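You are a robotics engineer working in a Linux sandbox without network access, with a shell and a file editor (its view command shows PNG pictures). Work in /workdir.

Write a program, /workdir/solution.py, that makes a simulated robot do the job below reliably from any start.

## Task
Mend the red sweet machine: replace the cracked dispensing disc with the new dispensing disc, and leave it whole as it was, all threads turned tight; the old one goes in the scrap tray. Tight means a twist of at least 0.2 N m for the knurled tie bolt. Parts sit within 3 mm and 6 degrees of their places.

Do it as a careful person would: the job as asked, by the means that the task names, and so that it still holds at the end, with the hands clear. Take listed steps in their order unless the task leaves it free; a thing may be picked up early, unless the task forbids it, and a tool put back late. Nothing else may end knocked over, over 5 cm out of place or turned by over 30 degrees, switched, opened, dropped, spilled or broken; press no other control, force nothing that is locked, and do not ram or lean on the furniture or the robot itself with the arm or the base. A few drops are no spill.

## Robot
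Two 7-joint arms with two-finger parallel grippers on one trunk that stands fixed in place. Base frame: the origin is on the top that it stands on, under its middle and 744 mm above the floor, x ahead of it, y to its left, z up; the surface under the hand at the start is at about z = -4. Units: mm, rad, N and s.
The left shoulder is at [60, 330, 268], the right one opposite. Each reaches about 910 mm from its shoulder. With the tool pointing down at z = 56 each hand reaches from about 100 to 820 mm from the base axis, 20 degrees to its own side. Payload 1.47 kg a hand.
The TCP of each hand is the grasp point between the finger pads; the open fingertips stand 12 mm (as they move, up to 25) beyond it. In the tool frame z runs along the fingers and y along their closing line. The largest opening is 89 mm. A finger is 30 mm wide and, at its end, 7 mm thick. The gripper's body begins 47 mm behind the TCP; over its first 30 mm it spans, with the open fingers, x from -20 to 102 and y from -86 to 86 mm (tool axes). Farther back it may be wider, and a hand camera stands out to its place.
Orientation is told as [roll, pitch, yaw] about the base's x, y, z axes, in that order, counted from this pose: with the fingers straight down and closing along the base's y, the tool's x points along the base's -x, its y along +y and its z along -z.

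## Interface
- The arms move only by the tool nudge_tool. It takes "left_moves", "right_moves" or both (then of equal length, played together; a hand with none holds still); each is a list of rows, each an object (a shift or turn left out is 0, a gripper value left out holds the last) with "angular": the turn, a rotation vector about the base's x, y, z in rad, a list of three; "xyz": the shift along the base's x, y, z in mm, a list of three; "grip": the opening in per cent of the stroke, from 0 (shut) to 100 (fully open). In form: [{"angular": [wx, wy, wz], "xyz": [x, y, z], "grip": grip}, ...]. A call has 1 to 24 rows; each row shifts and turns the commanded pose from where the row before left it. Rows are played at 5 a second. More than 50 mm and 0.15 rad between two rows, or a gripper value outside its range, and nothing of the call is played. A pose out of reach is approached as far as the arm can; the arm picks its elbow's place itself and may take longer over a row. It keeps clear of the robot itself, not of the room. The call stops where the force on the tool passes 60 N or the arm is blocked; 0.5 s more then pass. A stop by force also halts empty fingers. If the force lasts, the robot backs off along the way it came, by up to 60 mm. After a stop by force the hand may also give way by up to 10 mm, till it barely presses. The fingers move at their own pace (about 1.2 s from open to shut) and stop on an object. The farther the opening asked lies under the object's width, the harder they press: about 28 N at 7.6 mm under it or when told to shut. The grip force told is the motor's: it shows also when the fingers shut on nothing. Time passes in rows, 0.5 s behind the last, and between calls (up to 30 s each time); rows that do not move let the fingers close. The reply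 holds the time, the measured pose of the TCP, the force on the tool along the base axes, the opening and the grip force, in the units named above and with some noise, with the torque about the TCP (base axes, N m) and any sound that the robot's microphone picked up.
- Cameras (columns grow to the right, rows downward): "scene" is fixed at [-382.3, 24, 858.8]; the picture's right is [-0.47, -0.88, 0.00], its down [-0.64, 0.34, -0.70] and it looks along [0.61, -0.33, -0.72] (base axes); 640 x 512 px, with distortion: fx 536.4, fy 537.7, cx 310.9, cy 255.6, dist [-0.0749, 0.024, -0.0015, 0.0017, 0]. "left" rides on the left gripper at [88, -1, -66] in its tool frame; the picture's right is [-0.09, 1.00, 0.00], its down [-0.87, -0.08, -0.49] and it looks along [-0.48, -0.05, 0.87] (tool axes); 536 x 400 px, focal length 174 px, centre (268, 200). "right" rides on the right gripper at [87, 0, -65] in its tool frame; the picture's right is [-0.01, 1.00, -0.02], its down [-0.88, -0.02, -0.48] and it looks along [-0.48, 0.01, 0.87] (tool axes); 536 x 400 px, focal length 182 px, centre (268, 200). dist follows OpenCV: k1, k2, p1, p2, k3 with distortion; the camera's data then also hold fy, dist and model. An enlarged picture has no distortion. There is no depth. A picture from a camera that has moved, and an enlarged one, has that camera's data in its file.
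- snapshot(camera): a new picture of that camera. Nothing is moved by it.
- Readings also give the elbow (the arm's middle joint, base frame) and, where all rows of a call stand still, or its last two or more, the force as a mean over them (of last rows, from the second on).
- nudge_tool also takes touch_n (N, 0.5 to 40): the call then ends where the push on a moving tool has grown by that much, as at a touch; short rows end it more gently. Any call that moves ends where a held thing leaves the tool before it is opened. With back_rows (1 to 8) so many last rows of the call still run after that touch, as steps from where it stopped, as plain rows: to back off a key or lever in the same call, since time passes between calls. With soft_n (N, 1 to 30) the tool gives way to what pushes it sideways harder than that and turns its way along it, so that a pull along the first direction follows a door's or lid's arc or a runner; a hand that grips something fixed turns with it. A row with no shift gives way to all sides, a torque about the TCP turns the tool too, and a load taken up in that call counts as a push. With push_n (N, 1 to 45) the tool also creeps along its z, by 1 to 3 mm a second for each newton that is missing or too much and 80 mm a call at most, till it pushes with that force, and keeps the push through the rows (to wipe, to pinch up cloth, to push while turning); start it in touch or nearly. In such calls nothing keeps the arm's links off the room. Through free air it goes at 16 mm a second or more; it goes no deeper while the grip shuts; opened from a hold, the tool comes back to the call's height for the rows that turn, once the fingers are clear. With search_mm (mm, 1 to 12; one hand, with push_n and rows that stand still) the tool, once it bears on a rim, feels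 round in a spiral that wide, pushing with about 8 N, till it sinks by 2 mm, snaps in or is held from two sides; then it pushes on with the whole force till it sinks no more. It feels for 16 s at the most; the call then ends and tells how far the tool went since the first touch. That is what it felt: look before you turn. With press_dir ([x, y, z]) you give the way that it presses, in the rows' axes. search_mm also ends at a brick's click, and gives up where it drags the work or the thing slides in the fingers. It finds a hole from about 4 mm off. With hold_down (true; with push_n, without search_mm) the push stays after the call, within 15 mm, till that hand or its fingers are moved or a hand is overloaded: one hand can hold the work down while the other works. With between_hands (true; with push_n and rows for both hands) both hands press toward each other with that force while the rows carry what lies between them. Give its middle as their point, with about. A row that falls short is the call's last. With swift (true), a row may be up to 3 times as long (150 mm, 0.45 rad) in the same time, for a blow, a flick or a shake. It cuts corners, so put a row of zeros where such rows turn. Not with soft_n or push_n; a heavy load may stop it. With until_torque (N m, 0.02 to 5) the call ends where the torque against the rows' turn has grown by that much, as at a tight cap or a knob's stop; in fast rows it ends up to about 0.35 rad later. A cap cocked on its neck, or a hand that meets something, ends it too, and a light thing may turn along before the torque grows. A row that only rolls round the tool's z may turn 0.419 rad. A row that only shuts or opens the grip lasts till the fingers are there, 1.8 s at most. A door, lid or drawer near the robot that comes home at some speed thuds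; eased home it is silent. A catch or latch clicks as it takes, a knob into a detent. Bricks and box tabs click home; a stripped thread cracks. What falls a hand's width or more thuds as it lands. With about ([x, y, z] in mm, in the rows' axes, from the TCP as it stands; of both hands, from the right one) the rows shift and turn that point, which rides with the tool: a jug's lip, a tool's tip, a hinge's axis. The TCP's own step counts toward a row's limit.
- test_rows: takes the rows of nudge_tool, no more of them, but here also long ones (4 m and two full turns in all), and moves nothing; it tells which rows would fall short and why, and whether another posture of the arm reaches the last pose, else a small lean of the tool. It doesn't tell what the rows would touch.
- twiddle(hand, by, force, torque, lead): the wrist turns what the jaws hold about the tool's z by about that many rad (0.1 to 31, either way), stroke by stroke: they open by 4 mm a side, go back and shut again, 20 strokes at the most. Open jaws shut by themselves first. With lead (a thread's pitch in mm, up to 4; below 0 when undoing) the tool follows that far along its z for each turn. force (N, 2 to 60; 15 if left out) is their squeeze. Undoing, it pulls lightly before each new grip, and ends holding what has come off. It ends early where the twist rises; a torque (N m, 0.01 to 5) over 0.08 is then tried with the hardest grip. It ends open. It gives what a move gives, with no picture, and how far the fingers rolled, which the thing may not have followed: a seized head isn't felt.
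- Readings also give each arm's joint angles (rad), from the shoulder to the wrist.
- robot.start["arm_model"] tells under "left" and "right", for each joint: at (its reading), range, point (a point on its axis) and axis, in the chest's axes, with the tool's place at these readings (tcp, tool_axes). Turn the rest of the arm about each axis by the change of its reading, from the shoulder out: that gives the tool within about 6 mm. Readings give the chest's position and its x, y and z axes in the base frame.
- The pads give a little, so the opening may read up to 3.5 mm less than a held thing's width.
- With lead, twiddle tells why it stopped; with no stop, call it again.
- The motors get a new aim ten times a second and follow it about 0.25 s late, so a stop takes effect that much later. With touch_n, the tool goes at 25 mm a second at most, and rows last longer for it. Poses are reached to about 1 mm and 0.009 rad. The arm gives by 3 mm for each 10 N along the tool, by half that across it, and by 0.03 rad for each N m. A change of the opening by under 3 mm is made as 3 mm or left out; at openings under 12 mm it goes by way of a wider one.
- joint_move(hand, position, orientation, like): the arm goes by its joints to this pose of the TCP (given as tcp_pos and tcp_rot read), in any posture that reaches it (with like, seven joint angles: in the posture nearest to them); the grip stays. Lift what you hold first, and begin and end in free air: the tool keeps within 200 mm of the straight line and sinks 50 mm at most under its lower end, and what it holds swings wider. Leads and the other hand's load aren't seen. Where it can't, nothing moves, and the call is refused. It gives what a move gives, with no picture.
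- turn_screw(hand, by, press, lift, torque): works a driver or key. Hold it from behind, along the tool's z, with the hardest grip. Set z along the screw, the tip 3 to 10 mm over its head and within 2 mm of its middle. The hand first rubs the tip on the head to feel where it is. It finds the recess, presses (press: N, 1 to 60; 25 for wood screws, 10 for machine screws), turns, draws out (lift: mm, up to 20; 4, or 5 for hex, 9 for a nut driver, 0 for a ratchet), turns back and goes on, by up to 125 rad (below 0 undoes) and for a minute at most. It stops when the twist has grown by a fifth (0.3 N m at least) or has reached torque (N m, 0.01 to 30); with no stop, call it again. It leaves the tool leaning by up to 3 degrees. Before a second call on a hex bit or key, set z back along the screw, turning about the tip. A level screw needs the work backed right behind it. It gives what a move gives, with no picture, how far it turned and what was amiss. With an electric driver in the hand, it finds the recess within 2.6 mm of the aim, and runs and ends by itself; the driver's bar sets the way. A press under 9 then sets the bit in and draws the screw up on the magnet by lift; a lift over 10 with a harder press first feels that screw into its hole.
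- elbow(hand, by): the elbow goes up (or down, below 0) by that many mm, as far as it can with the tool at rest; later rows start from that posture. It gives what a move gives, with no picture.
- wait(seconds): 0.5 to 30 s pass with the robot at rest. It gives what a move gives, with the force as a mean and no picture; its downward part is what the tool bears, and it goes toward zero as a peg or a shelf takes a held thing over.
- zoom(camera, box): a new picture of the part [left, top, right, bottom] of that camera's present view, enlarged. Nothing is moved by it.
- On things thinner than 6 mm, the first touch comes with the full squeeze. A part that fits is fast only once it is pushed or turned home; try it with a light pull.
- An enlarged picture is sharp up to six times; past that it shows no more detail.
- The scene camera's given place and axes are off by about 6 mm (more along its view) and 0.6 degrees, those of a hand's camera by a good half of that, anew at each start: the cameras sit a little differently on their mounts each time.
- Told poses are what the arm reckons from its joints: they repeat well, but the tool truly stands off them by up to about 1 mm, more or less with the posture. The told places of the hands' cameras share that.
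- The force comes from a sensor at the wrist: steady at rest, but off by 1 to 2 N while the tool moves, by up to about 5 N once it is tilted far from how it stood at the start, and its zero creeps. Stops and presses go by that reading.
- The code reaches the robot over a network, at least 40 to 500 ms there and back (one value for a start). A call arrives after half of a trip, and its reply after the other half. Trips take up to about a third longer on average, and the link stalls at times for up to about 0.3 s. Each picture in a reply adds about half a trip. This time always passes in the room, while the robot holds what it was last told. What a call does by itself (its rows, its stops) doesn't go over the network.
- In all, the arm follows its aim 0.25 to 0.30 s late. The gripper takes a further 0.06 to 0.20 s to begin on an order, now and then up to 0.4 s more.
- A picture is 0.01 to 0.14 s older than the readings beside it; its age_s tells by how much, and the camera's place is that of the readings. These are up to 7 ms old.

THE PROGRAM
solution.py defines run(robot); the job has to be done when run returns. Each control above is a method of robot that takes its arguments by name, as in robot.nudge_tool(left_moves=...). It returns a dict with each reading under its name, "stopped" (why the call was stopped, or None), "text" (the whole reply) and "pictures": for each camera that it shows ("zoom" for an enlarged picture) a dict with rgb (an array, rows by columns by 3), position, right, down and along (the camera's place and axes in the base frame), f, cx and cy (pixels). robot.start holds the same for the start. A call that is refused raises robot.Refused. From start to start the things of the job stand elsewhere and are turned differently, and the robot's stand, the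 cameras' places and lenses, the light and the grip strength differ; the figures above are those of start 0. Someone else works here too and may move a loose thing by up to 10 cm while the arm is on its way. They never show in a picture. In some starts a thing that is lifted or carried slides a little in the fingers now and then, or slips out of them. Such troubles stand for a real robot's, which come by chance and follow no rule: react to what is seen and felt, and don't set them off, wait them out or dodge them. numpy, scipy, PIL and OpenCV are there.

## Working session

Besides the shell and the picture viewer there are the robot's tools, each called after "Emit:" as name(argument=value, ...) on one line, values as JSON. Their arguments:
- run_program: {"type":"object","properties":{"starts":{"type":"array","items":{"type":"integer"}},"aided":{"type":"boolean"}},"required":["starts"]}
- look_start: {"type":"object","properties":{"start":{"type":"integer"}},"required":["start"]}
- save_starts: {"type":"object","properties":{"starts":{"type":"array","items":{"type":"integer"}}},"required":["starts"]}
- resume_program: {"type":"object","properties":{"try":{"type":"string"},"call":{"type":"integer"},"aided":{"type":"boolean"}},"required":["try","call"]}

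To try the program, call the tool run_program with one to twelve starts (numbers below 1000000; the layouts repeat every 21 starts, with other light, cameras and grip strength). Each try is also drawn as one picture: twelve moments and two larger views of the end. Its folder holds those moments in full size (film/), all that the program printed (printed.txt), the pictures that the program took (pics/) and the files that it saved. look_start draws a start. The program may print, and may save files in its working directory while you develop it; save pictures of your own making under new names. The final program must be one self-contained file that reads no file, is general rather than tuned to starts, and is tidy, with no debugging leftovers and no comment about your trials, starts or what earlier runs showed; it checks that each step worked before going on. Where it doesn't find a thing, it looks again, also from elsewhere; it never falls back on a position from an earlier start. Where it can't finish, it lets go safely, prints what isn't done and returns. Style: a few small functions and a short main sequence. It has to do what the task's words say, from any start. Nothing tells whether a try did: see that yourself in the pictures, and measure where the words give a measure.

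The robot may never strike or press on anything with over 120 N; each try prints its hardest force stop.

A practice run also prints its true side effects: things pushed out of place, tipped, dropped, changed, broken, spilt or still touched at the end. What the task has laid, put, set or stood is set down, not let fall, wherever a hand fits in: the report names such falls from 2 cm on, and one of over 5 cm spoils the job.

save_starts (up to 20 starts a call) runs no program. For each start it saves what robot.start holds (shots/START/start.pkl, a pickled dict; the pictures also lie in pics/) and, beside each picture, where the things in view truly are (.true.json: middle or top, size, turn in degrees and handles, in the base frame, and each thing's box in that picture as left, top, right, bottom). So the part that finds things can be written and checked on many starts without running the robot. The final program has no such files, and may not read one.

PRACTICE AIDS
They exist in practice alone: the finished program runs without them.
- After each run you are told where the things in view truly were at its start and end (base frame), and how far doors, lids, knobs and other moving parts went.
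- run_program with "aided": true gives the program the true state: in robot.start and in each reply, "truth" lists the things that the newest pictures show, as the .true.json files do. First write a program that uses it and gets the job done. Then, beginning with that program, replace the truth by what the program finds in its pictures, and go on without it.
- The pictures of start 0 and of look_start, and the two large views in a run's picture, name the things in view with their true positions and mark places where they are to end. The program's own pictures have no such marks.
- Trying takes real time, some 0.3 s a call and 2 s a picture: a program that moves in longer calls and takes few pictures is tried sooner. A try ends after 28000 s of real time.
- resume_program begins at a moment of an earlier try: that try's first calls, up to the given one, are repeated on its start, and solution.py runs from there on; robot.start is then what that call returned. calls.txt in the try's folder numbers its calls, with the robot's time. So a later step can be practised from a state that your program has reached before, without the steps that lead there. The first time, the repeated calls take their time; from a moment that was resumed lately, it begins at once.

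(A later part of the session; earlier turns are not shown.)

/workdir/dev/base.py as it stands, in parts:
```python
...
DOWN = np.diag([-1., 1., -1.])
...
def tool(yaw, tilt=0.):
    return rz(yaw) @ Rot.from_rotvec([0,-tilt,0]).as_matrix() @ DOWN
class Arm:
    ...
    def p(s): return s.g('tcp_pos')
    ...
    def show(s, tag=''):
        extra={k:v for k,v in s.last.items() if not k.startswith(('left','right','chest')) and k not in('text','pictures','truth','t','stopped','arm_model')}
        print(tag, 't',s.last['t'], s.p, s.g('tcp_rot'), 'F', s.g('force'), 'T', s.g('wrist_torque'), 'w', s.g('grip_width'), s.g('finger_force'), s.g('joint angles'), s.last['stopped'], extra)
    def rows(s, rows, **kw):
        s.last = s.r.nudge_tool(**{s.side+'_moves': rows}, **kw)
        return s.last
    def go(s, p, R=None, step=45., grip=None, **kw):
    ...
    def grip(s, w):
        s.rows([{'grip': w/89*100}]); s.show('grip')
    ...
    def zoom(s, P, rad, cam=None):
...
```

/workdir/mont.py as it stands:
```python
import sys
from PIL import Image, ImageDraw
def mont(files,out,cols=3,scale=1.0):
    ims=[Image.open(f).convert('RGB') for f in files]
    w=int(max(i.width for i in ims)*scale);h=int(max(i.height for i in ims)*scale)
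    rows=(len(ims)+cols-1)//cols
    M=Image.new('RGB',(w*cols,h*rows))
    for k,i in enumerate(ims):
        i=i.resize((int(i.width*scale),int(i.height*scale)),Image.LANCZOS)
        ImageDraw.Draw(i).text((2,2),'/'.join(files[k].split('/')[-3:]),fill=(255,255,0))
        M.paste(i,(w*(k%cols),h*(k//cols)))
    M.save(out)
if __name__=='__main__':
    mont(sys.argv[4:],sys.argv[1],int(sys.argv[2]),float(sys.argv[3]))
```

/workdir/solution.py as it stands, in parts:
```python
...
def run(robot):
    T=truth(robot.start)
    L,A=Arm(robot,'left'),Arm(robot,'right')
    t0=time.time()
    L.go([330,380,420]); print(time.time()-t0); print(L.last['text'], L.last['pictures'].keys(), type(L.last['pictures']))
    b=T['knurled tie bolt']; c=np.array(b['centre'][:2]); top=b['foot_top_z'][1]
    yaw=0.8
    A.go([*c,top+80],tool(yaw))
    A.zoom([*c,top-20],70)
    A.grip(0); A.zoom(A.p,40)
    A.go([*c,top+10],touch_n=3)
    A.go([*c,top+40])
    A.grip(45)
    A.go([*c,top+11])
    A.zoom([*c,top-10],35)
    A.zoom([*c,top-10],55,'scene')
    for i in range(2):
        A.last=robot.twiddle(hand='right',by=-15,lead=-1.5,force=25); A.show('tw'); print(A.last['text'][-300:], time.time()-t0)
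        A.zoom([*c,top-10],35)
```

View /tmp/a.png

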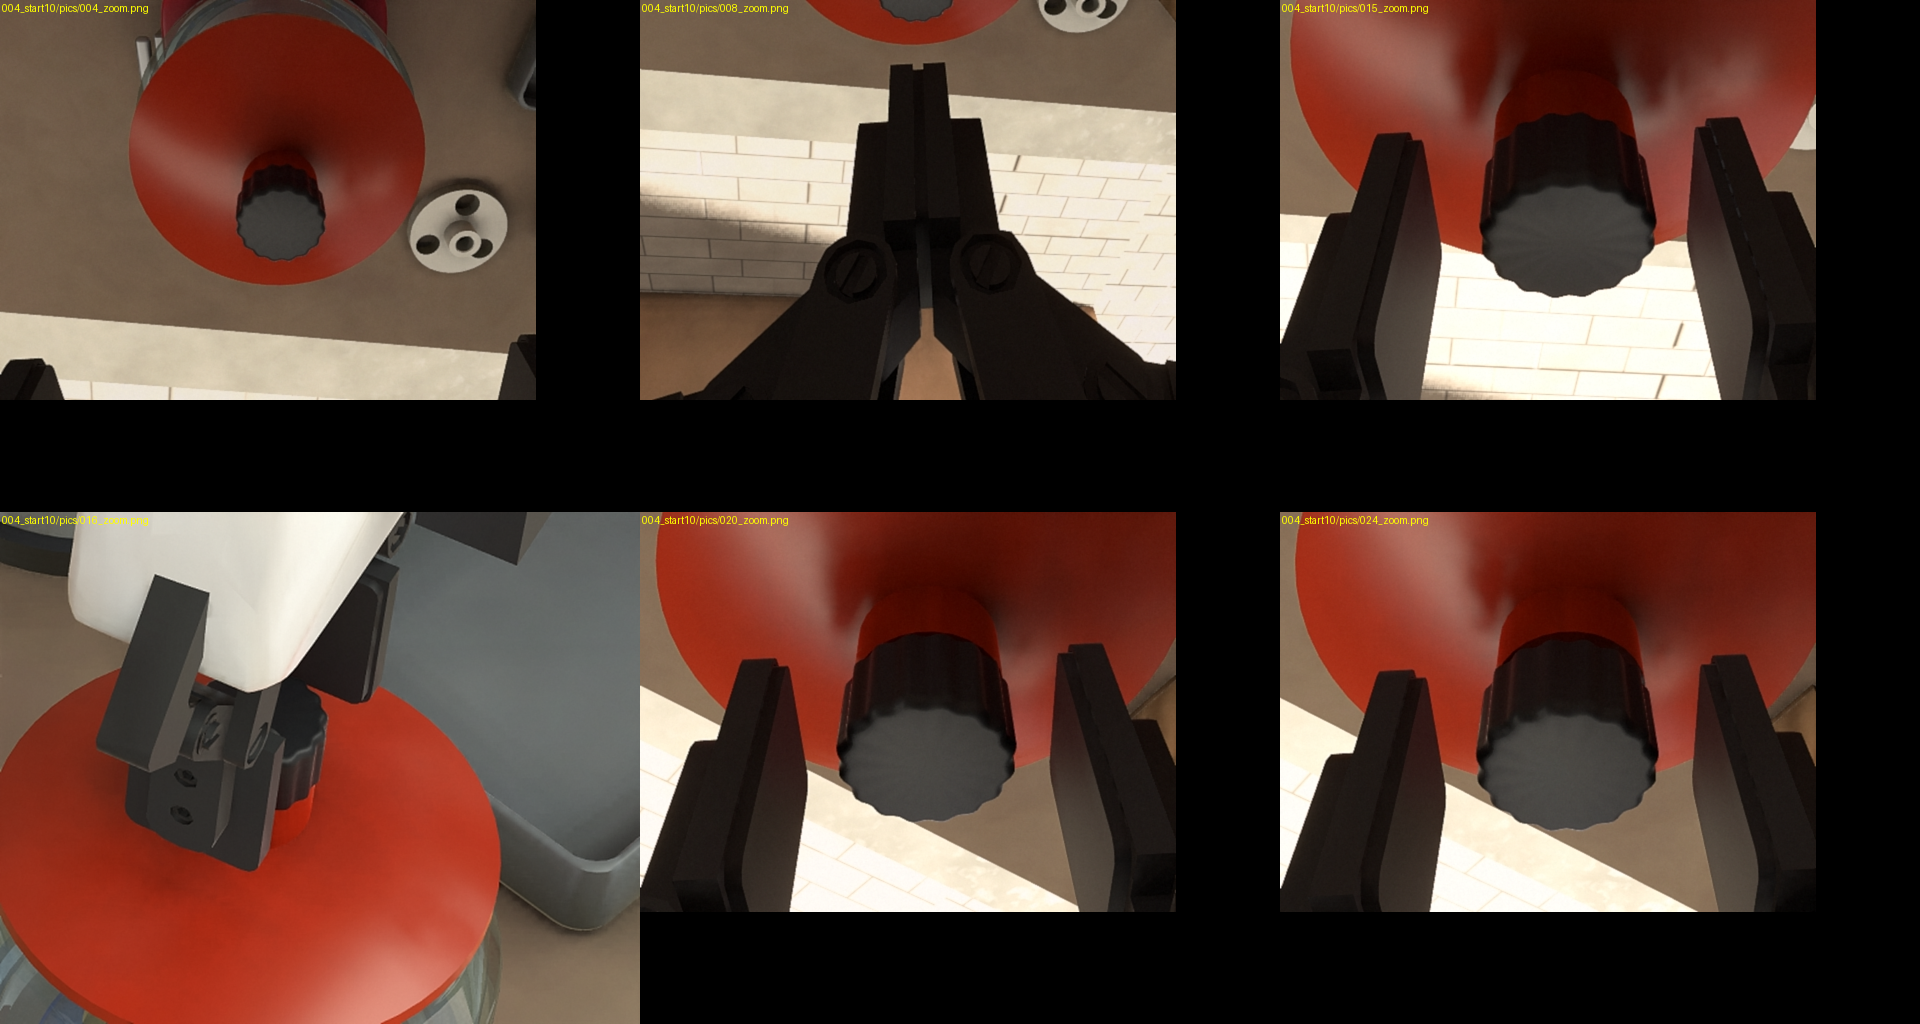

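```bash
cd /workdir && cat > dev/util.py <<'EOF'
import numpy as np, json, pickle, cv2
from PIL import Image
def load(path):
    c=json.load(open(path.replace('.png','.json')))
    c={k:(np.array(v,float) if isinstance(v,list) else v) for k,v in c.items()}
    c['rgb']=np.array(Image.open(path).convert('RGB')); return c
def proj(c,P):
    v=np.asarray(P,float)-c['position']; z=v@c['along']; z=np.where(z>1,z,np.nan)
    x=v@c['right']/z; y=v@c['down']/z
    if 'dist' in c:
        k1,k2,p1,p2,k3=c['dist']; r=x*x+y*y; g=1+k1*r+k2*r*r+k3*r**3
        x,y=x*g+2*p1*x*y+p2*(r+2*x*x), y*g+p1*(r+2*y*y)+2*p2*x*y
        x=np.where(r<1.5,x,np.nan)
    return np.stack([c['cx']+c['f']*x,c['cy']+c.get('fy',c['f'])*y],-1)
def ray(c,u,v):
    return c['along']+(u-c['cx'])/c['f']*c['right']+(v-c['cy'])/c.get('fy',c['f'])*c['down']
def onplane(c,u,v,z):
    d=ray(c,u,v); return c['position']+d*(z-c['position'][2])/d[2]
def ortho(c,ctr,half,z,res):
    g=np.arange(-half,half,res)
    X,Y=np.meshgrid(ctr[0]+g,ctr[1]-g)
    uv=np.nan_to_num(proj(c,np.stack([X,Y,np.full_like(X,z)],-1)),nan=-99).astype(np.float32)
    return cv2.remap(c['rgb'],uv[...,0],uv[...,1],cv2.INTER_LINEAR)
def truth(s):
    T={}
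    import glob
    for d in glob.glob('/workdir/shots/*'):
        if int(d.split('/')[-1])%21==s%21:
            for c in ['scene','left','right']:
                for t in json.load(open(f'{d}/pics/000_{c}.true.json'))['things']: T.setdefault(t['name'],t)
    return T
def start(s): return pickle.load(open(f'/workdir/shots/{s}/start.pkl','rb'))
EOF
cat > /tmp/o.py <<'EOF'
import sys; sys.path.insert(0,'/workdir/dev')
from util import *
ims=[]
for s in range(21):
    T=truth(s); z=T['sweet machine body']['foot_top_z'][0]
    d=start(s); im=None
    for cam in ['scene','left','right']:
        o=ortho(d['pictures'][cam],(300,0),800.,z,4.)
        if im is None: im=o
        else: m=im.sum(-1)==0; im[m]=o[m]
    px=lambda x,y:(int((x-300+800)/4),int((800-y)/4))
    for y in(330,-330):
        cv2.circle(im,px(60,y),170,(255,255,0),1); cv2.circle(im,px(60,y),16,(255,255,0),1)
    cv2.circle(im,px(0,0),12,(0,255,255),1)
    for n,t in T.items():
        if n in('sweet machine body','new dispensing disc','gum scrap','leaflet','bolt stand'):
            c=t.get('centre',t.get('top')); b=cv2.boxPoints(((c[0],c[1]),t['size'][:2],t['yaw']))
            cv2.polylines(im,[np.array([px(*p) for p in b])],True,(0,255,0),1)
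    cv2.putText(im,str(s),(5,20),0,.7,(255,255,0),2); ims.append(im)
ims+= [ims[0]*0]*4
Image.fromarray(np.vstack([np.hstack(ims[i*5:i*5+5]) for i in range(4)])).save('/tmp/a.png')
EOF
python3 /tmp/o.py
```

```text
(no output)
```

View /tmp/a.png

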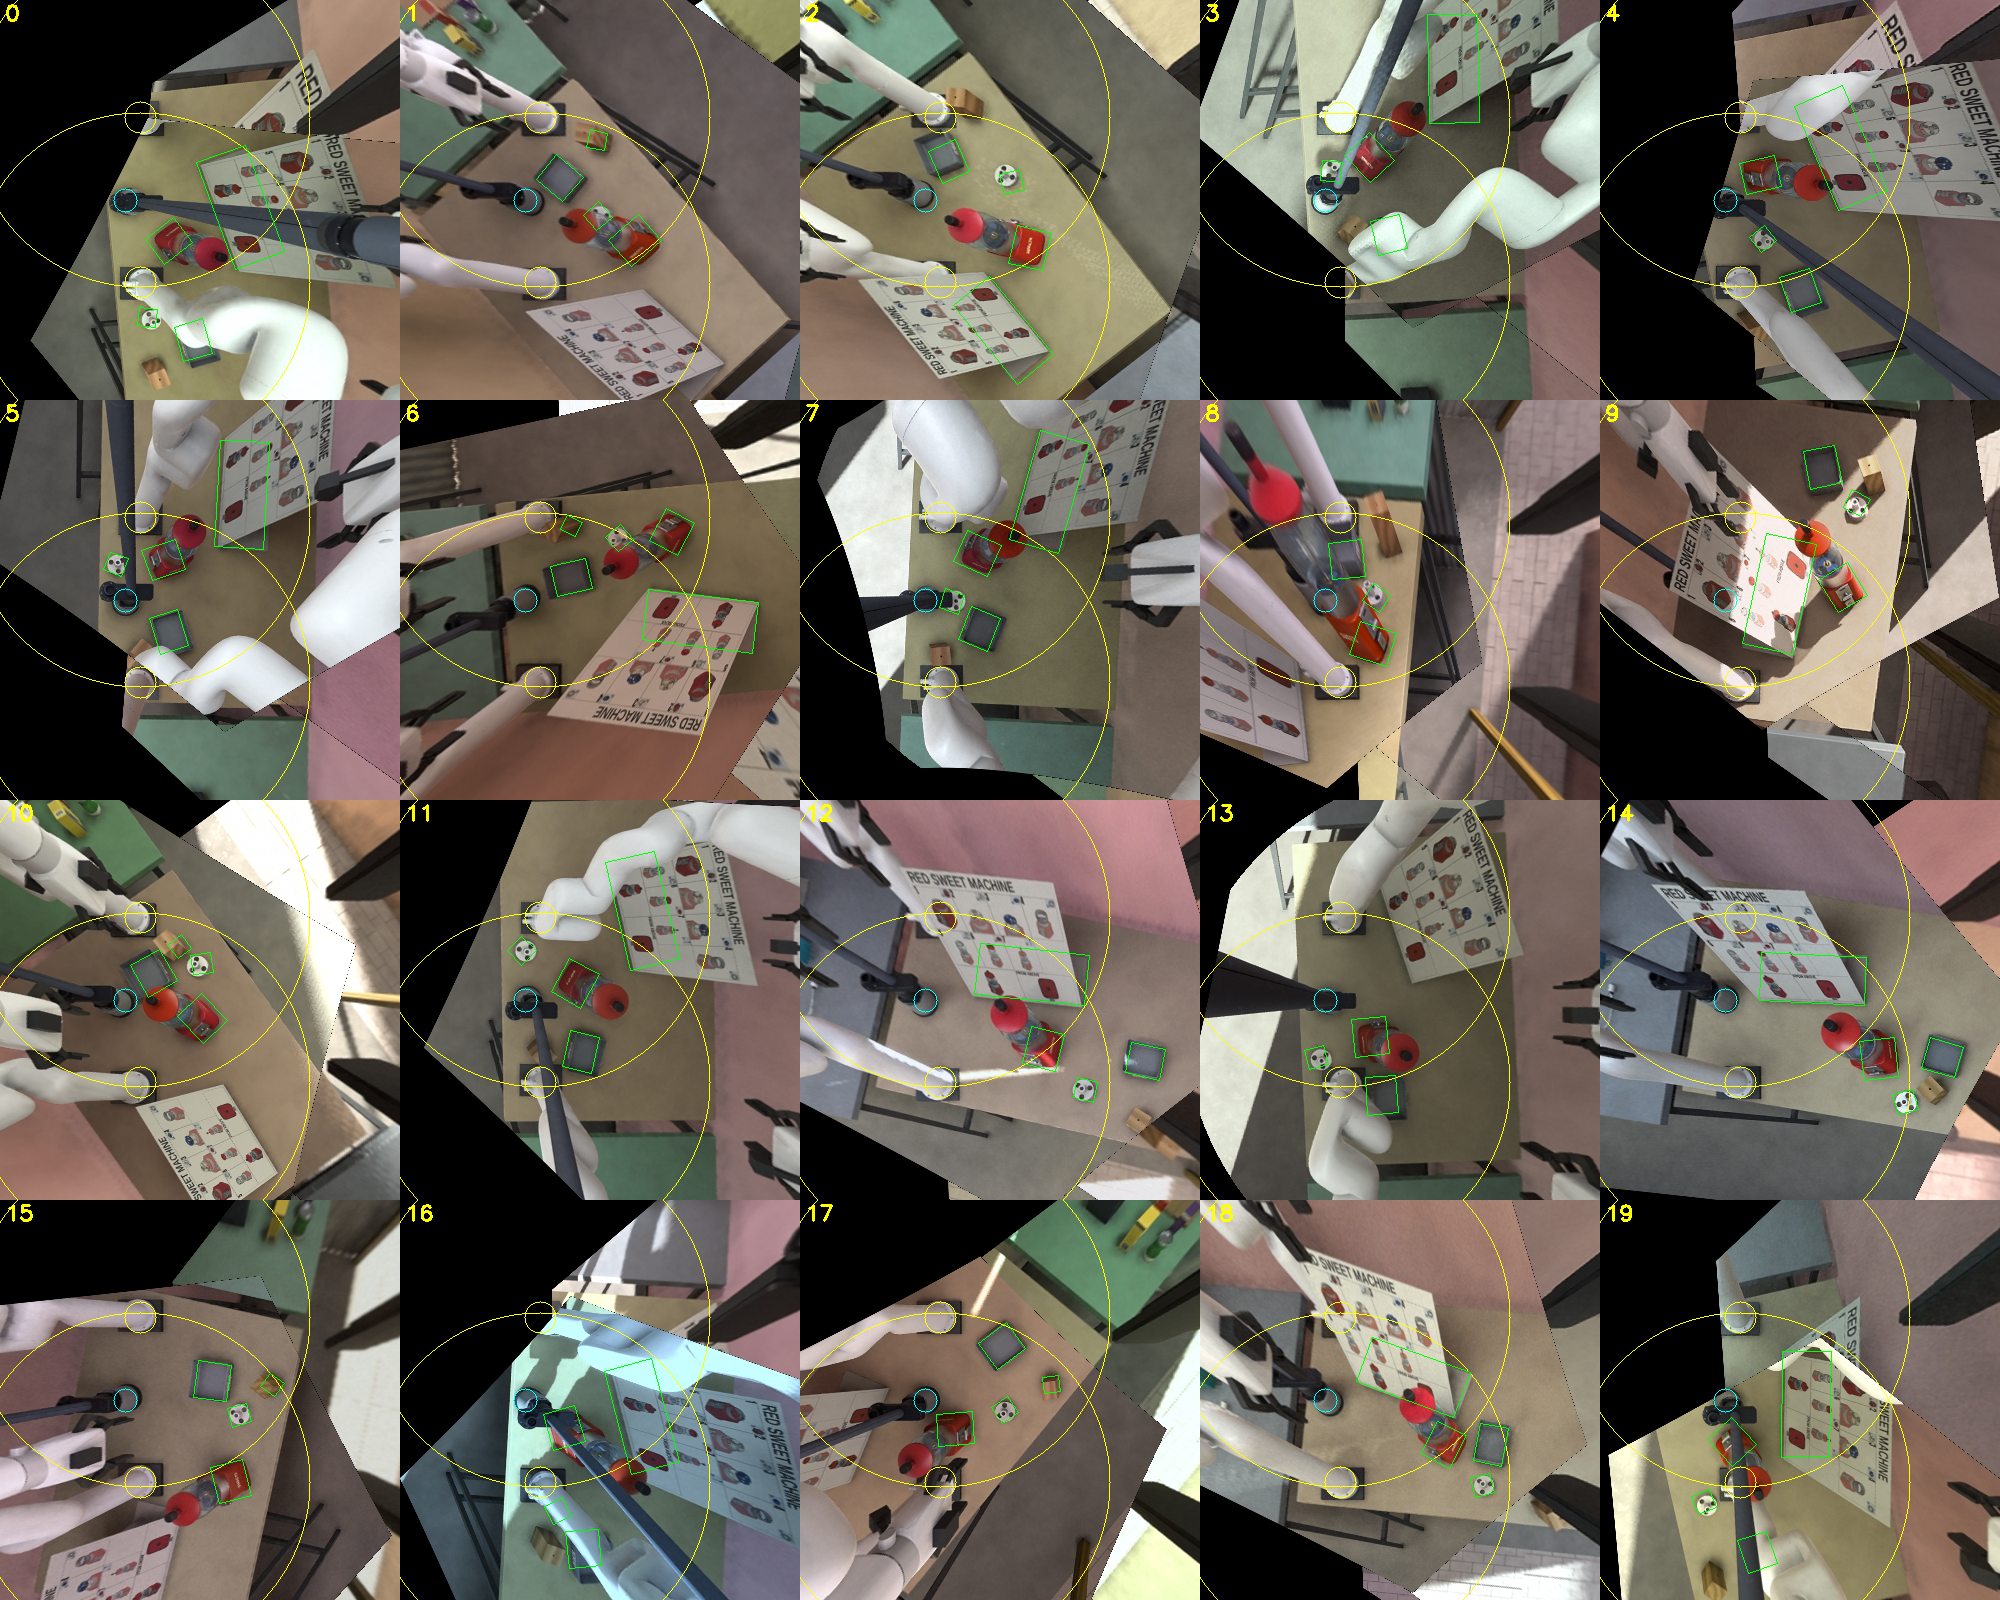

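```bash
cd /workdir && cat dev/base.py > solution.py; cat >> solution.py <<'EOF'
def roll(A,a,dz=0,**kw):
    n=int(np.ceil(abs(a)/.41)); A.rows([{'angular':[0,0,a/n],'xyz':[0,0,dz/n]}]*n,**kw); A.show('roll')
def tr(r,names):
    for n,t in truth(r).items():
        if any(k in n for k in names): print('   ',n,t.get('centre'),t['yaw'],t.get('tilt'),t.get('foot_top_z'))
def run(robot):
    A=Arm(robot,'right'); t0=time.time()
    c=np.array([305.,-67.]); top=233
    A.go([*c,top+11],tool(0.6),grip=40)
    for i in range(12):
        roll(A,A.g('joint angles')[6]-2.8)
        A.grip(23)
        roll(A,5.5,.9)
        A.rows([{'xyz':[0,0,2.]}]); A.show('pull')
        if A.g('force')[2]>-2.5: break
        A.rows([{'xyz':[0,0,-2.]}])
        A.grip(40)
    print(time.time()-t0)
    A.go(A.p+[0,0,10],touch_n=4)
    A.go(A.p+[0,0,135])
    r=A.zoom(A.p-[0,0,70],80); tr(r,['bolt','lid'])
    A.zoom(A.p-[0,0,140],25)
    A.zoom(A.p-[0,0,70],90,'scene')
    A.go([470,-200,A.p[2]])
    A.go([470,-200,200])
    r=A.zoom(A.p-[0,0,70],90,'scene'); tr(r,['bolt','lid'])
    A.go([470,-200,420])
    A.go([219,213,420])
    A.go([219,213,225])
    A.zoom([219,213,55],35)
    A.zoom([219,213,55],90,'scene')
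    print(time.time()-t0)
EOF
```

```text
(no output)
```

Emit:
resume_program(try="runs/004_start10", call=20, aided=true)

```text
start 10: the program crashed; ended at 167 s after 17 calls; force stops 0; side effects: gum bolt is still touched; picture: runs/005_start10/film.png
truly, at the start (base frame, mm): sweet machine body middle [311.0, -73.0, 48.0], turned 44.0 degrees; new dispensing disc middle [308.0, 145.0, 5.0], turned -172.0 degrees; brush plate middle [305.0, -67.0, 100.0], turned 44.0 degrees; globe collar middle [305.0, -67.0, 91.0], turned 44.0 degrees; sweet machine globe middle [305.0, -67.0, 140.0], turned 44.0 degrees; sweet machine lid middle [305.0, -67.0, 194.0], turned 44.0 degrees; knurled tie bolt middle [305.0, -67.0, 159.0], turned 44.0 degrees; cracked dispensing disc middle [305.0, -67.0, 88.0], turned 44.0 degrees; gum scrap top [116.0, 107.0, -5.0], turned 120.0 degrees
truly, at the end (base frame, mm): sweet machine body middle [311.0, -73.0, 48.0], turned 44.0 degrees; new dispensing disc middle [308.0, 145.0, 5.0], turned -172.0 degrees; brush plate middle [305.0, -67.0, 100.0], turned 44.0 degrees; globe collar middle [305.0, -67.0, 91.0], turned 44.0 degrees; sweet machine globe middle [305.0, -67.0, 140.0], turned 44.0 degrees; sweet machine lid middle [306.0, -67.0, 194.0], turned 44.0 degrees; knurled tie bolt middle [305.0, -67.0, 313.0], turned -15.0 degrees; cracked dispensing disc middle [305.0, -67.0, 88.0], turned 44.0 degrees; gum scrap top [116.0, 107.0, -5.0], turned 120.0 degrees; bolt stand middle [219.0, 213.0, 20.0], turned 129.0 degrees
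.05 -0.05  0.01] w 39.7 0.1 [ 0.984 -0.391 -0.147  2.374 -0.059  1.152  2.323] None {}
grip t 148.0 [304.7 -67.  244.4] [ 0.    -0.003  1.688] F [-0.4 -0.3 -0.1] T [ 0.05 -0.02  0.  ] w 29.2 16.8 [ 0.984 -0.391 -0.147  2.374 -0.058  1.154  2.327] None {}
roll t 151.4 [304.8 -67.  245.2] [0.003 0.    0.916] F [-4.2  0.1 -0.5] T [ 0.05  0.03 -0.01] w 29.2 16.9 [ 2.046 -0.787 -0.965  2.327 -0.634  1.377 -2.669] None {}
pull t 152.2 [304.8 -67.  245.2] [0.002 0.    0.913] F [-0.3  1.7 -5.5] T [0.11 0.   0.03] w 29.2 15.8 [ 2.044 -0.787 -0.963  2.327 -0.632  1.377 -2.665] None {}
grip t 154.3 [305.6 -66.7 246.2] [0.004 0.    0.911] F [-0.1 -0.4 -0.3] T [ 0.05 -0.01  0.01] w 40.0 0.0 [ 2.044 -0.784 -0.965  2.323 -0.63   1.377 -2.667] None {}
roll t 157.7 [305.1 -66.7 245.4] [-0.002 -0.003  1.726] F [-0.3 -0.5 -0.4] T [ 0.08 -0.04  0.01] w 40.0 0.1 [ 0.981 -0.391 -0.141  2.372 -0.058  1.154  2.288] None {}
grip t 159.4 [304.9 -66.9 245.3] [ 0.    -0.003  1.724] F [-2.6  0.5 -0.3] T [ 0.08 -0.03  0.  ] w 29.2 16.1 [ 0.981 -0.389 -0.141  2.372 -0.056  1.155  2.288] None {}
roll t 162.8 [305.2 -66.5 247.1] [-0.002 -0.005  0.948] F [-1.1 -0.5 -0.7] T [0.03 0.02 0.  ] w 29.2 16.0 [ 2.042 -0.787 -0.958  2.325 -0.635  1.379 -2.7  ] None {}
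pull t 163.7 [305.3 -66.7 249.3] [-0.002 -0.007  0.944] F [ 0.  -0.2 -0.8] T [0.04 0.02 0.01] w 29.2 16.5 [ 2.039 -0.785 -0.953  2.321 -0.632  1.382 -2.697] None {}
47.383310079574585
go t 164.7 [305.1 -67.  259.2] [-0.002 -0.007  0.944] F [-0.1 -0.4 -0.9] T [0.06 0.   0.  ] w 29.2 16.6 [ 2.037 -0.785 -0.935  2.299 -0.618  1.407 -2.702] None {}
go t 165.9 [304.4 -67.1 394.6] [-0.002 -0.005  0.944] F [ 0.1 -0.3 -0.6] T [0.06 0.02 0.01] w 29.2 17.1 [ 2.087 -0.693 -0.803  1.906 -0.489  1.733 -2.759] None {}
    sweet machine lid [306.0, -67.0, 194.0] 44.0 0 [175.0, 213.0]
    knurled tie bolt [305.0, -67.0, 313.0] -15.0 0 [244.0, 383.0]
    bolt stand [219.0, 213.0, 20.0] 129.0 0 [-9.0, 50.0]
Traceback (most recent call last):
  File "solution.py", line 70, in run
    A.zoom(A.p-[0,0,70],90,'scene')
    ~~~~~~^^^^^^^^^^^^^^^^^^^^^^^^^
  File "solution.py", line 38, in zoom
    c = s.snap() if cam is None else s.r.start['pictures']['scene']
                                     ~~~~~~~~~~~~~~~~~~~~~^^^^^^^^^
KeyError: 'scene'
```

```bash
cd /workdir; tail -3 runs/005_start10/calls.txt; sed -i "s/s.r.start\['pictures'\]\['scene'\]/s.r.snapshot(camera=cam)['pictures'][cam]/" dev/base.py
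cat >> dev/base.py <<'EOF'
def roll(A,a,dz=0,**kw):
    n=int(np.ceil(abs(a)/.41)); A.rows([{'angular':[0,0,a/n],'xyz':[0,0,dz/n]}]*n,**kw); A.show('roll')
def tr(r,names):
    for n,t in truth(r).items():
        if any(k in n for k in names): print('   ',n,t.get('centre'),t['yaw'],t.get('tilt'),t.get('foot_top_z'))
EOF
cat dev/base.py > solution.py; cat >> solution.py <<'EOF'
def run(robot):
    A=Arm(robot,'right'); t0=time.time()
    c=np.array([305.,-67.])
    roll(A,A.g('joint angles')[6]+.5)
    Y=0.8+np.pi
    A.go([219,213,400],tool(Y))
    A.go([219,213,215],tool(Y))
    A.zoom([219,213,60],35)
    A.zoom([219,213,130],90,'scene')
    A.go([219,213,130],touch_n=2)
    A.grip(50)
    A.go([219,213,330])
    A.go([*c,330])
    tr(A.zoom([*c,200],60),['bolt'])
    A.go([*c,213+10])
    A.grip(20)
    A.go([*c,320])
    A.zoom([*c,230],110,'scene')
    A.go([470,-200,320])
    A.go([470,-200,60])
    A.go([470,-200,20],touch_n=2)
    A.grip(50)
    A.go([470,-200,320])
    e=np.array([np.cos(Y),np.sin(Y)])
    A.go([*(c+87*e),260])
    tr(A.zoom([*c,182],70),['lid','globe'])
    A.go([*(c-60*e),260])
    A.zoom([*c,160],70)
    print(time.time()-t0)
EOF
```

```text
35 166.1 s zoom
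36 166.3 s snapshot
37 166.4 s zoom
```

Emit:
resume_program(try="runs/005_start10", call=33, aided=true)

```text
start 10: the program ran to its end; ended at 200 s after 29 calls; force stops 0; side effects: none; picture: runs/006_start10/film.png
truly, at the start (base frame, mm): sweet machine body middle [311.0, -73.0, 48.0], turned 44.0 degrees; new dispensing disc middle [308.0, 145.0, 5.0], turned -172.0 degrees; brush plate middle [305.0, -67.0, 100.0], turned 44.0 degrees; globe collar middle [305.0, -67.0, 91.0], turned 44.0 degrees; sweet machine globe middle [305.0, -67.0, 140.0], turned 44.0 degrees; sweet machine lid middle [305.0, -67.0, 194.0], turned 44.0 degrees; knurled tie bolt middle [305.0, -67.0, 159.0], turned 44.0 degrees; cracked dispensing disc middle [305.0, -67.0, 88.0], turned 44.0 degrees; gum scrap top [116.0, 107.0, -5.0], turned 120.0 degrees
truly, at the end (base frame, mm): sweet machine body middle [311.0, -73.0, 48.0], turned 44.0 degrees; new dispensing disc middle [308.0, 145.0, 5.0], turned -172.0 degrees; brush plate middle [305.0, -67.0, 100.0], turned 44.0 degrees; globe collar middle [306.0, -66.0, 91.0], turned 45.0 degrees; sweet machine globe middle [306.0, -67.0, 140.0], turned 49.0 degrees; sweet machine lid middle [470.0, -201.0, 10.0], turned 46.0 degrees; knurled tie bolt middle [219.0, 212.0, 64.0], turned 161.0 degrees; cracked dispensing disc middle [305.0, -67.0, 88.0], turned 44.0 degrees; gum scrap top [116.0, 107.0, -5.0], turned 120.0 degrees; bolt stand middle [219.0, 213.0, 20.0], turned 129.0 degrees; scrap tray middle [116.0, 107.0, 5.0], turned 120.0 degrees
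-2.342] F [-0.1 -0.3 -0.3] T [ 0.03 -0.01  0.01] w 50.0 0.1 [ 1.463 -0.473 -0.501  2.133 -0.223  1.433  0.241] None {}
    knurled tie bolt [219.0, 212.0, 64.0] 161.0 0 [-5.0, 134.0]
    bolt stand [219.0, 213.0, 20.0] 129.0 0 [-9.0, 50.0]
go t 183.1 [305.3 -66.8 221.9] [ 0.000e+00 -2.000e-03 -2.344e+00] F [ 0.   0.  -0.2] T [0.01 0.01 0.01] w 50.0 0.1 [ 1.456 -0.436 -0.571  2.414 -0.257  1.117  0.244] None {}
grip t 185.0 [305.1 -66.5 224.7] [-2.000e-03  4.000e-03 -2.344e+00] F [ 0.5 -0.3  3. ] T [0.04 0.   0.  ] w 25.7 15.9 [ 1.452 -0.443 -0.567  2.412 -0.258  1.121  0.248] None {}
go t 187.0 [305.4 -67.9 317.2] [ 0.000e+00  2.000e-03 -2.344e+00] F [-0.1 -0.6 -1.1] T [ 0.09 -0.01  0.  ] w 25.1 15.7 [ 1.459 -0.482 -0.508  2.178 -0.23   1.396  0.244] None {}
go t 188.9 [ 470.  -199.9  320.1] [ 0.     0.    -2.342] F [-0.4  0.1 -1.4] T [ 0.   -0.04  0.  ] w 25.1 15.9 [ 1.414 -0.319 -0.955  1.95  -0.262  1.388 -0.267] None {}
go t 190.7 [ 470.4 -200.3   60.3] [-1.000e-03  2.000e-03 -2.344e+00] F [-0.2 -0.2 -1.3] T [ 0.03 -0.03  0.01] w 25.1 16.2 [ 1.318  0.311 -0.997  2.37   0.443  0.646 -0.815] None {}
go t 192.5 [ 469.6 -200.2   40.3] [-1.000e-03  2.000e-03 -2.344e+00] F [-0.2 -0.3  0.1] T [0.1  0.   0.01] w 25.1 16.0 [ 1.25   0.361 -0.915  2.374  0.52   0.604 -0.869] stopped in row 1 (right hand): the force on the tool changed by as much as was asked; the commanded pose now lies on the row's line, as far along as the tool got {'stopped in row 1 (right hand)': "the force on the tool changed by as much as was asked; the commanded pose now lies on the row's line, as far along as the tool got"}
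grip t 193.7 [ 469.6 -200.2   40.2] [-1.000e-03  2.000e-03 -2.344e+00] F [ 0.  -0.5 -0.3] T [0.08 0.   0.  ] w 50.0 0.0 [ 1.25   0.363 -0.915  2.374  0.52   0.604 -0.871] None {}
go t 195.8 [ 470.3 -200.1  320.4] [ 0.     0.003 -2.344] F [-0.1 -0.5 -0.6] T [0.09 0.   0.01] w 50.0 0.0 [ 1.445 -0.339 -0.976  1.951 -0.283  1.389 -0.25 ] None {}
go t 197.6 [ 243.9 -129.1  259. ] [ 0.003  0.004 -2.344] F [ 0.2 -0.8 -0.3] T [0.12 0.04 0.01] w 50.0 0.0 [ 1.356 -0.799 -0.398  2.555 -0.293  1.351  0.339] None {}
    globe collar [306.0, -66.0, 91.0] 45.0 0 [74.0, 107.0]
    sweet machine globe [306.0, -67.0, 140.0] 49.0 0 [99.0, 182.0]
    sweet machine lid [470.0, -201.0, 10.0] 46.0 0 [-9.0, 29.0]
go t 199.5 [347.  -23.9 260. ] [ 0.     0.    -2.344] F [-0.1 -0.4 -0.4] T [ 0.07 -0.02  0.01] w 50.0 0.1 [ 1.454 -0.227 -0.585  2.147 -0.134  1.189  0.133] None {}
52.3234441280365
```

```bash
cd /workdir; head -8 runs/006_start10/printed.txt | cut -c1-200; tail -3 runs/006_start10/calls.txt; python3 mont.py /tmp/a.png 3 1 $(ls runs/006_start10/pics/*zoom*.png | tail -6);  python3 mont.py /tmp/b.png 3 1 $(ls runs/005_start10/pics/*zoom*.png | tail -2)
```

```text
roll t 167.7 [305.1 -66.8 394. ] [ 0.    -0.002 -1.311] F [-0.1 -0.4 -0.6] T [ 0.07 -0.02  0.02] w 28.9 16.2 [ 1.534 -0.45  -0.522  1.927 -0.22   1.613 -0.784] None {}
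go t 169.9 [219.4 213.7 401.5] [ 0.     0.    -2.345] F [ 0.  -0.4 -0.2] T [ 0.06 -0.01  0.02] w 28.9 16.5 [ 1.545  0.435 -0.412  0.991  0.171  1.745  0.401] None {}
go t 171.5 [218.5 213.  214. ] [ 0.     0.    -2.344] F [-0.2  0.  -0.6] T [-0.01 -0.04  0.  ] w 28.9 15.5 [ 1.63   0.354 -0.407  1.655  0.15   1.162  0.389] None {}
go t 175.8 [218.7 212.8 148.5] [ 0.     0.    -2.344] F [0.1 0.  0. ] T [0.05 0.04 0.  ] w 28.9 16.0 [ 1.607  0.417 -0.372  1.758  0.176  1.     0.372] stopped in row 2 (right hand): the force on the 
grip t 177.2 [218.8 212.8 148.5] [ 0.     0.    -2.344] F [ 0.  -0.6 -0.3] T [0.1 0.  0. ] w 50.0 0.0 [ 1.607  0.417 -0.372  1.758  0.176  1.     0.372] None {}
go t 178.8 [218.1 212.2 329.4] [ 0.     0.    -2.344] F [-0.2  0.2 -1. ] T [-0.03 -0.01  0.  ] w 49.7 0.0 [ 1.559  0.33  -0.349  1.346  0.112  1.485  0.419] None {}
go t 181.6 [305.7 -66.2 331.2] [ 0.     0.    -2.342] F [-0.1 -0.3 -0.3] T [ 0.03 -0.01  0.01] w 50.0 0.1 [ 1.463 -0.473 -0.501  2.133 -0.223  1.433  0.241] None {}
    knurled tie bolt [219.0, 212.0, 64.0] 161.0 0 [-5.0, 134.0]
60 199.5 s nudge_tool
61 199.6 s snapshot
62 199.8 s zoom
```

View /tmp/a.png

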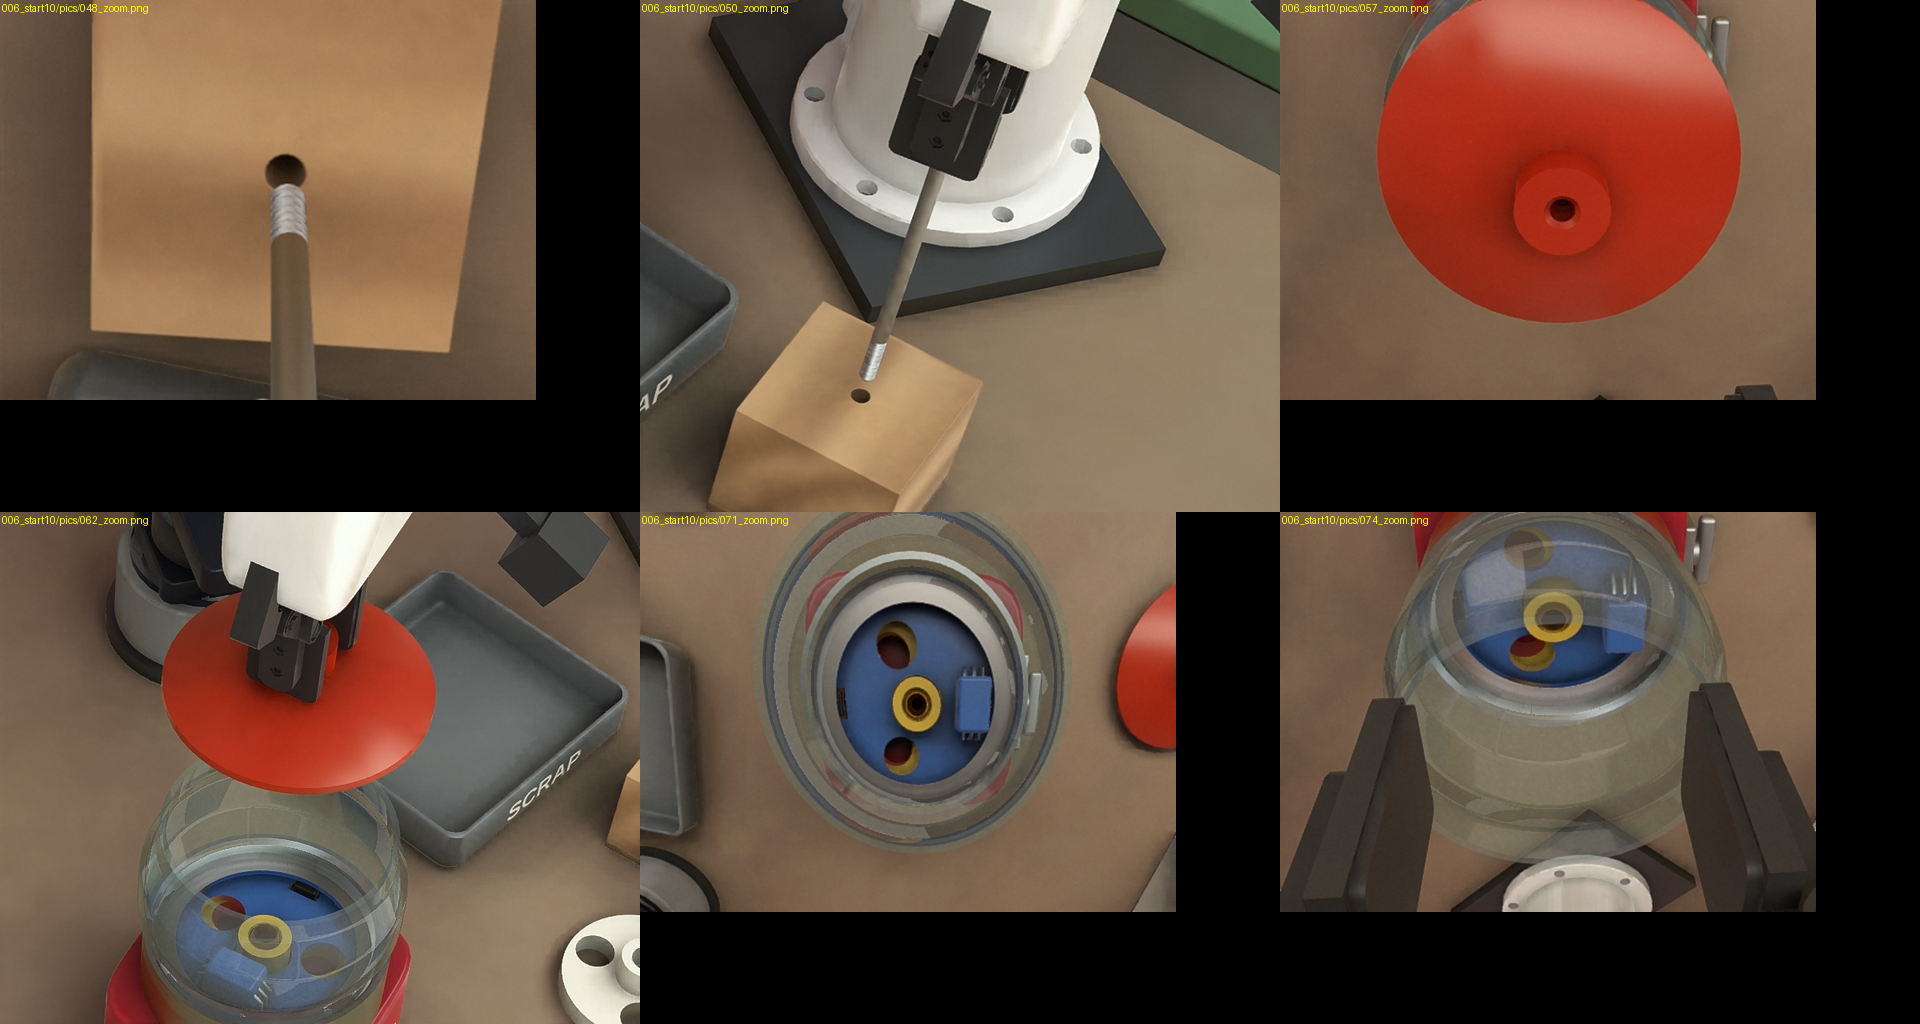

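View /tmp/b.png

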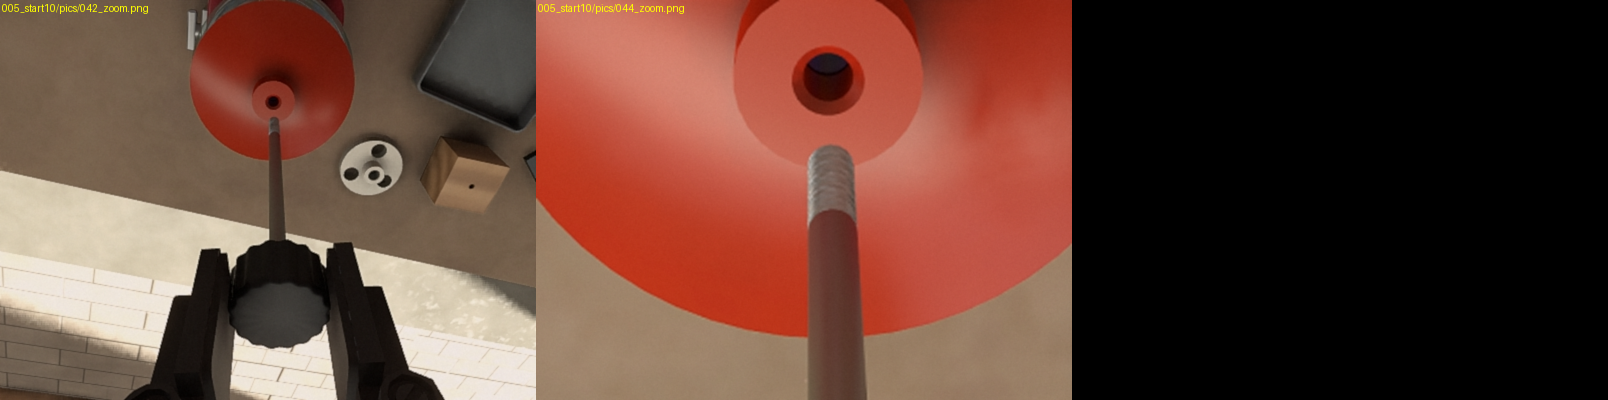

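```bash
cd /workdir && cat dev/base.py > solution.py; cat >> solution.py <<'EOF'
def run(robot):
    A=Arm(robot,'right'); L=Arm(robot,'left'); t0=time.time()
    c=np.array([305.5,-67.])
    Y=0.8+np.pi
    A.go([*c,330])
    R=tool(-1.9,1.0)
    L.last=robot.joint_move(hand='left',position=[380,170,200],orientation=Rot.from_matrix(R@DOWN).as_euler('xyz').tolist()); L.show()
    L.zoom([*c,140],60)
    ey=np.array([-np.sin(Y),np.cos(Y)])
    g=c+50*ey
    A.go([*g,230],grip=25)
    A.zoom([*g,182],30)
    A.go([*g,198],touch_n=2)
    L.zoom([*g,182],30)
    A.grip(0)
    tr(L.zoom([*g,182],30),['globe'])
    A.go([*g,260])
    tr(L.zoom([*c,200],60),['globe'])
    L.zoom([*c,95],50)
    A.go([*g,300])
    A.go([*(np.array([480,-40])+50*ey),300])
    A.go(A.p*[1,1,0]+[0,0,110])
    A.go(A.p*[1,1,0]+[0,0,70],touch_n=2)
    A.grip(25)
    A.go(A.p*[1,1,0]+[0,0,260])
    e=np.array([np.cos(Y),np.sin(Y)])
    A.go([*(c+87*e),180])
    tr(A.zoom([*c,100],65),['globe'])
    A.go([*(c-20*e),180])
    tr(A.zoom([*c,100],65),['globe'])
    print(time.time()-t0)
EOF
```

```text
(no output)
```

Emit:
resume_program(try="runs/006_start10", call=60, aided=true)

```text
start 10: the program ran to its end; ended at 229 s after 30 calls; force stops 0; side effects: none; picture: runs/007_start10/film.png
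truly, at the start (base frame, mm): sweet machine body middle [311.0, -73.0, 48.0], turned 44.0 degrees; new dispensing disc middle [308.0, 145.0, 5.0], turned -172.0 degrees; brush plate middle [305.0, -67.0, 100.0], turned 44.0 degrees; globe collar middle [305.0, -67.0, 91.0], turned 44.0 degrees; sweet machine globe middle [305.0, -67.0, 140.0], turned 44.0 degrees; sweet machine lid middle [305.0, -67.0, 194.0], turned 44.0 degrees; knurled tie bolt middle [305.0, -67.0, 159.0], turned 44.0 degrees; cracked dispensing disc middle [305.0, -67.0, 88.0], turned 44.0 degrees; gum scrap top [116.0, 107.0, -5.0], turned 120.0 degrees
truly, at the end (base frame, mm): sweet machine body middle [311.0, -73.0, 48.0], turned 44.0 degrees; new dispensing disc middle [308.0, 145.0, 5.0], turned -172.0 degrees; brush plate middle [305.0, -67.0, 100.0], turned 44.0 degrees; globe collar middle [305.0, -66.0, 91.0], turned 43.0 degrees; sweet machine globe middle [480.0, -39.0, 32.0], turned 42.0 degrees; sweet machine lid middle [469.0, -201.0, 10.0], turned 46.0 degrees; knurled tie bolt middle [221.0, 213.0, 64.0], turned 156.0 degrees; cracked dispensing disc middle [305.0, -67.0, 88.0], turned 44.0 degrees; gum scrap top [116.0, 107.0, -5.0], turned 120.0 degrees; bolt stand middle [220.0, 213.0, 20.0], turned 129.0 degrees; scrap tray middle [116.0, 107.0, 5.0], turned 120.0 degrees
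0.3] T [ 0.01  0.01 -0.01] w 4.1 25.7 [ 1.382 -0.415 -0.651  2.456 -0.29   1.04   0.126] None {}
    globe collar [306.0, -66.0, 91.0] 43.0 0 [74.0, 107.0]
    sweet machine globe [306.0, -65.0, 140.0] 41.0 0 [99.0, 182.0]
go t 214.1 [ 340.7 -101.3  260.3] [ 6.000e-03  2.000e-03 -2.342e+00] F [-0.1 -0.3 -1.4] T [-0.01 -0.06  0.01] w 4.1 26.2 [ 1.391 -0.48  -0.6    2.32  -0.284  1.239  0.141] None {}
    globe collar [305.0, -66.0, 91.0] 43.0 0 [74.0, 107.0]
    sweet machine globe [306.0, -65.0, 203.0] 42.0 0 [160.0, 245.0]
go t 215.8 [ 341.4 -101.8  299.5] [-2.000e-03  0.000e+00 -2.342e+00] F [ 0.2 -0.3 -1.8] T [ 0.02 -0.01  0.01] w 4.1 25.8 [ 1.386 -0.485 -0.571  2.217 -0.26   1.351  0.127] None {}
go t 217.9 [516.  -75.2 300.3] [-0.003  0.    -2.342] F [-0.2 -0.2 -1.7] T [-0.01 -0.07  0.01] w 4.1 26.0 [ 1.321  0.23  -0.918  1.649  0.188  1.356 -0.424] None {}
go t 219.5 [515.6 -75.9 109.4] [-2.000e-03  2.000e-03 -2.342e+00] F [ 0.3 -0.5 -1.3] T [0.04 0.01 0.  ] w 4.1 26.4 [ 1.232  0.433 -0.789  1.984  0.4    0.883 -0.567] None {}
go t 221.3 [515.3 -75.3  89.9] [-0.004  0.    -2.344] F [ 0.  -0.4 -1.3] T [ 0.   -0.04  0.01] w 4.1 25.9 [ 1.206  0.468 -0.754  1.995  0.429  0.843 -0.586] stopped in row 1 (right hand): the force on the tool changed by as much as was asked; the commanded pose now lies on the row's line, as far along as the tool got {'stopped in row 1 (right hand)': "the force on the tool changed by as much as was asked; the commanded pose now lies on the row's line, as far along as the tool got"}
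grip t 222.5 [515.5 -75.3  90. ] [-0.004  0.    -2.344] F [-0.1 -0.3 -0.2] T [ 0.04 -0.01  0.01] w 24.8 0.0 [ 1.206  0.468 -0.754  1.993  0.429  0.843 -0.586] None {}
go t 224.1 [514.9 -75.8 259.9] [-2.000e-03  2.000e-03 -2.344e+00] F [-0.1 -0.1 -0.3] T [ 0.02 -0.01  0.02] w 24.8 0.0 [ 1.307  0.23  -0.885  1.759  0.19   1.241 -0.426] None {}
go t 226.9 [ 246.6 -129.2  180. ] [-2.000e-03  0.000e+00 -2.344e+00] F [-0.2  0.  -0.5] T [-0.01 -0.02  0.  ] w 24.8 0.0 [ 1.33  -0.733 -0.476  2.742 -0.351  1.1    0.33 ] None {}
    globe collar [305.0, -66.0, 91.0] 43.0 0 [74.0, 107.0]
    sweet machine globe [480.0, -39.0, 32.0] 42.0 0 [-9.0, 74.0]
go t 229.2 [318.9 -53.5 180.1] [-2.000e-03  0.000e+00 -2.344e+00] F [ 0.  -0.2 -0.4] T [0.02 0.01 0.01] w 24.8 0.0 [ 1.45  -0.298 -0.606  2.438 -0.204  0.96   0.183] None {}
    globe collar [305.0, -66.0, 91.0] 43.0 0 [74.0, 107.0]
    sweet machine globe [480.0, -39.0, 32.0] 42.0 0 [-9.0, 74.0]
36.77391338348389
```

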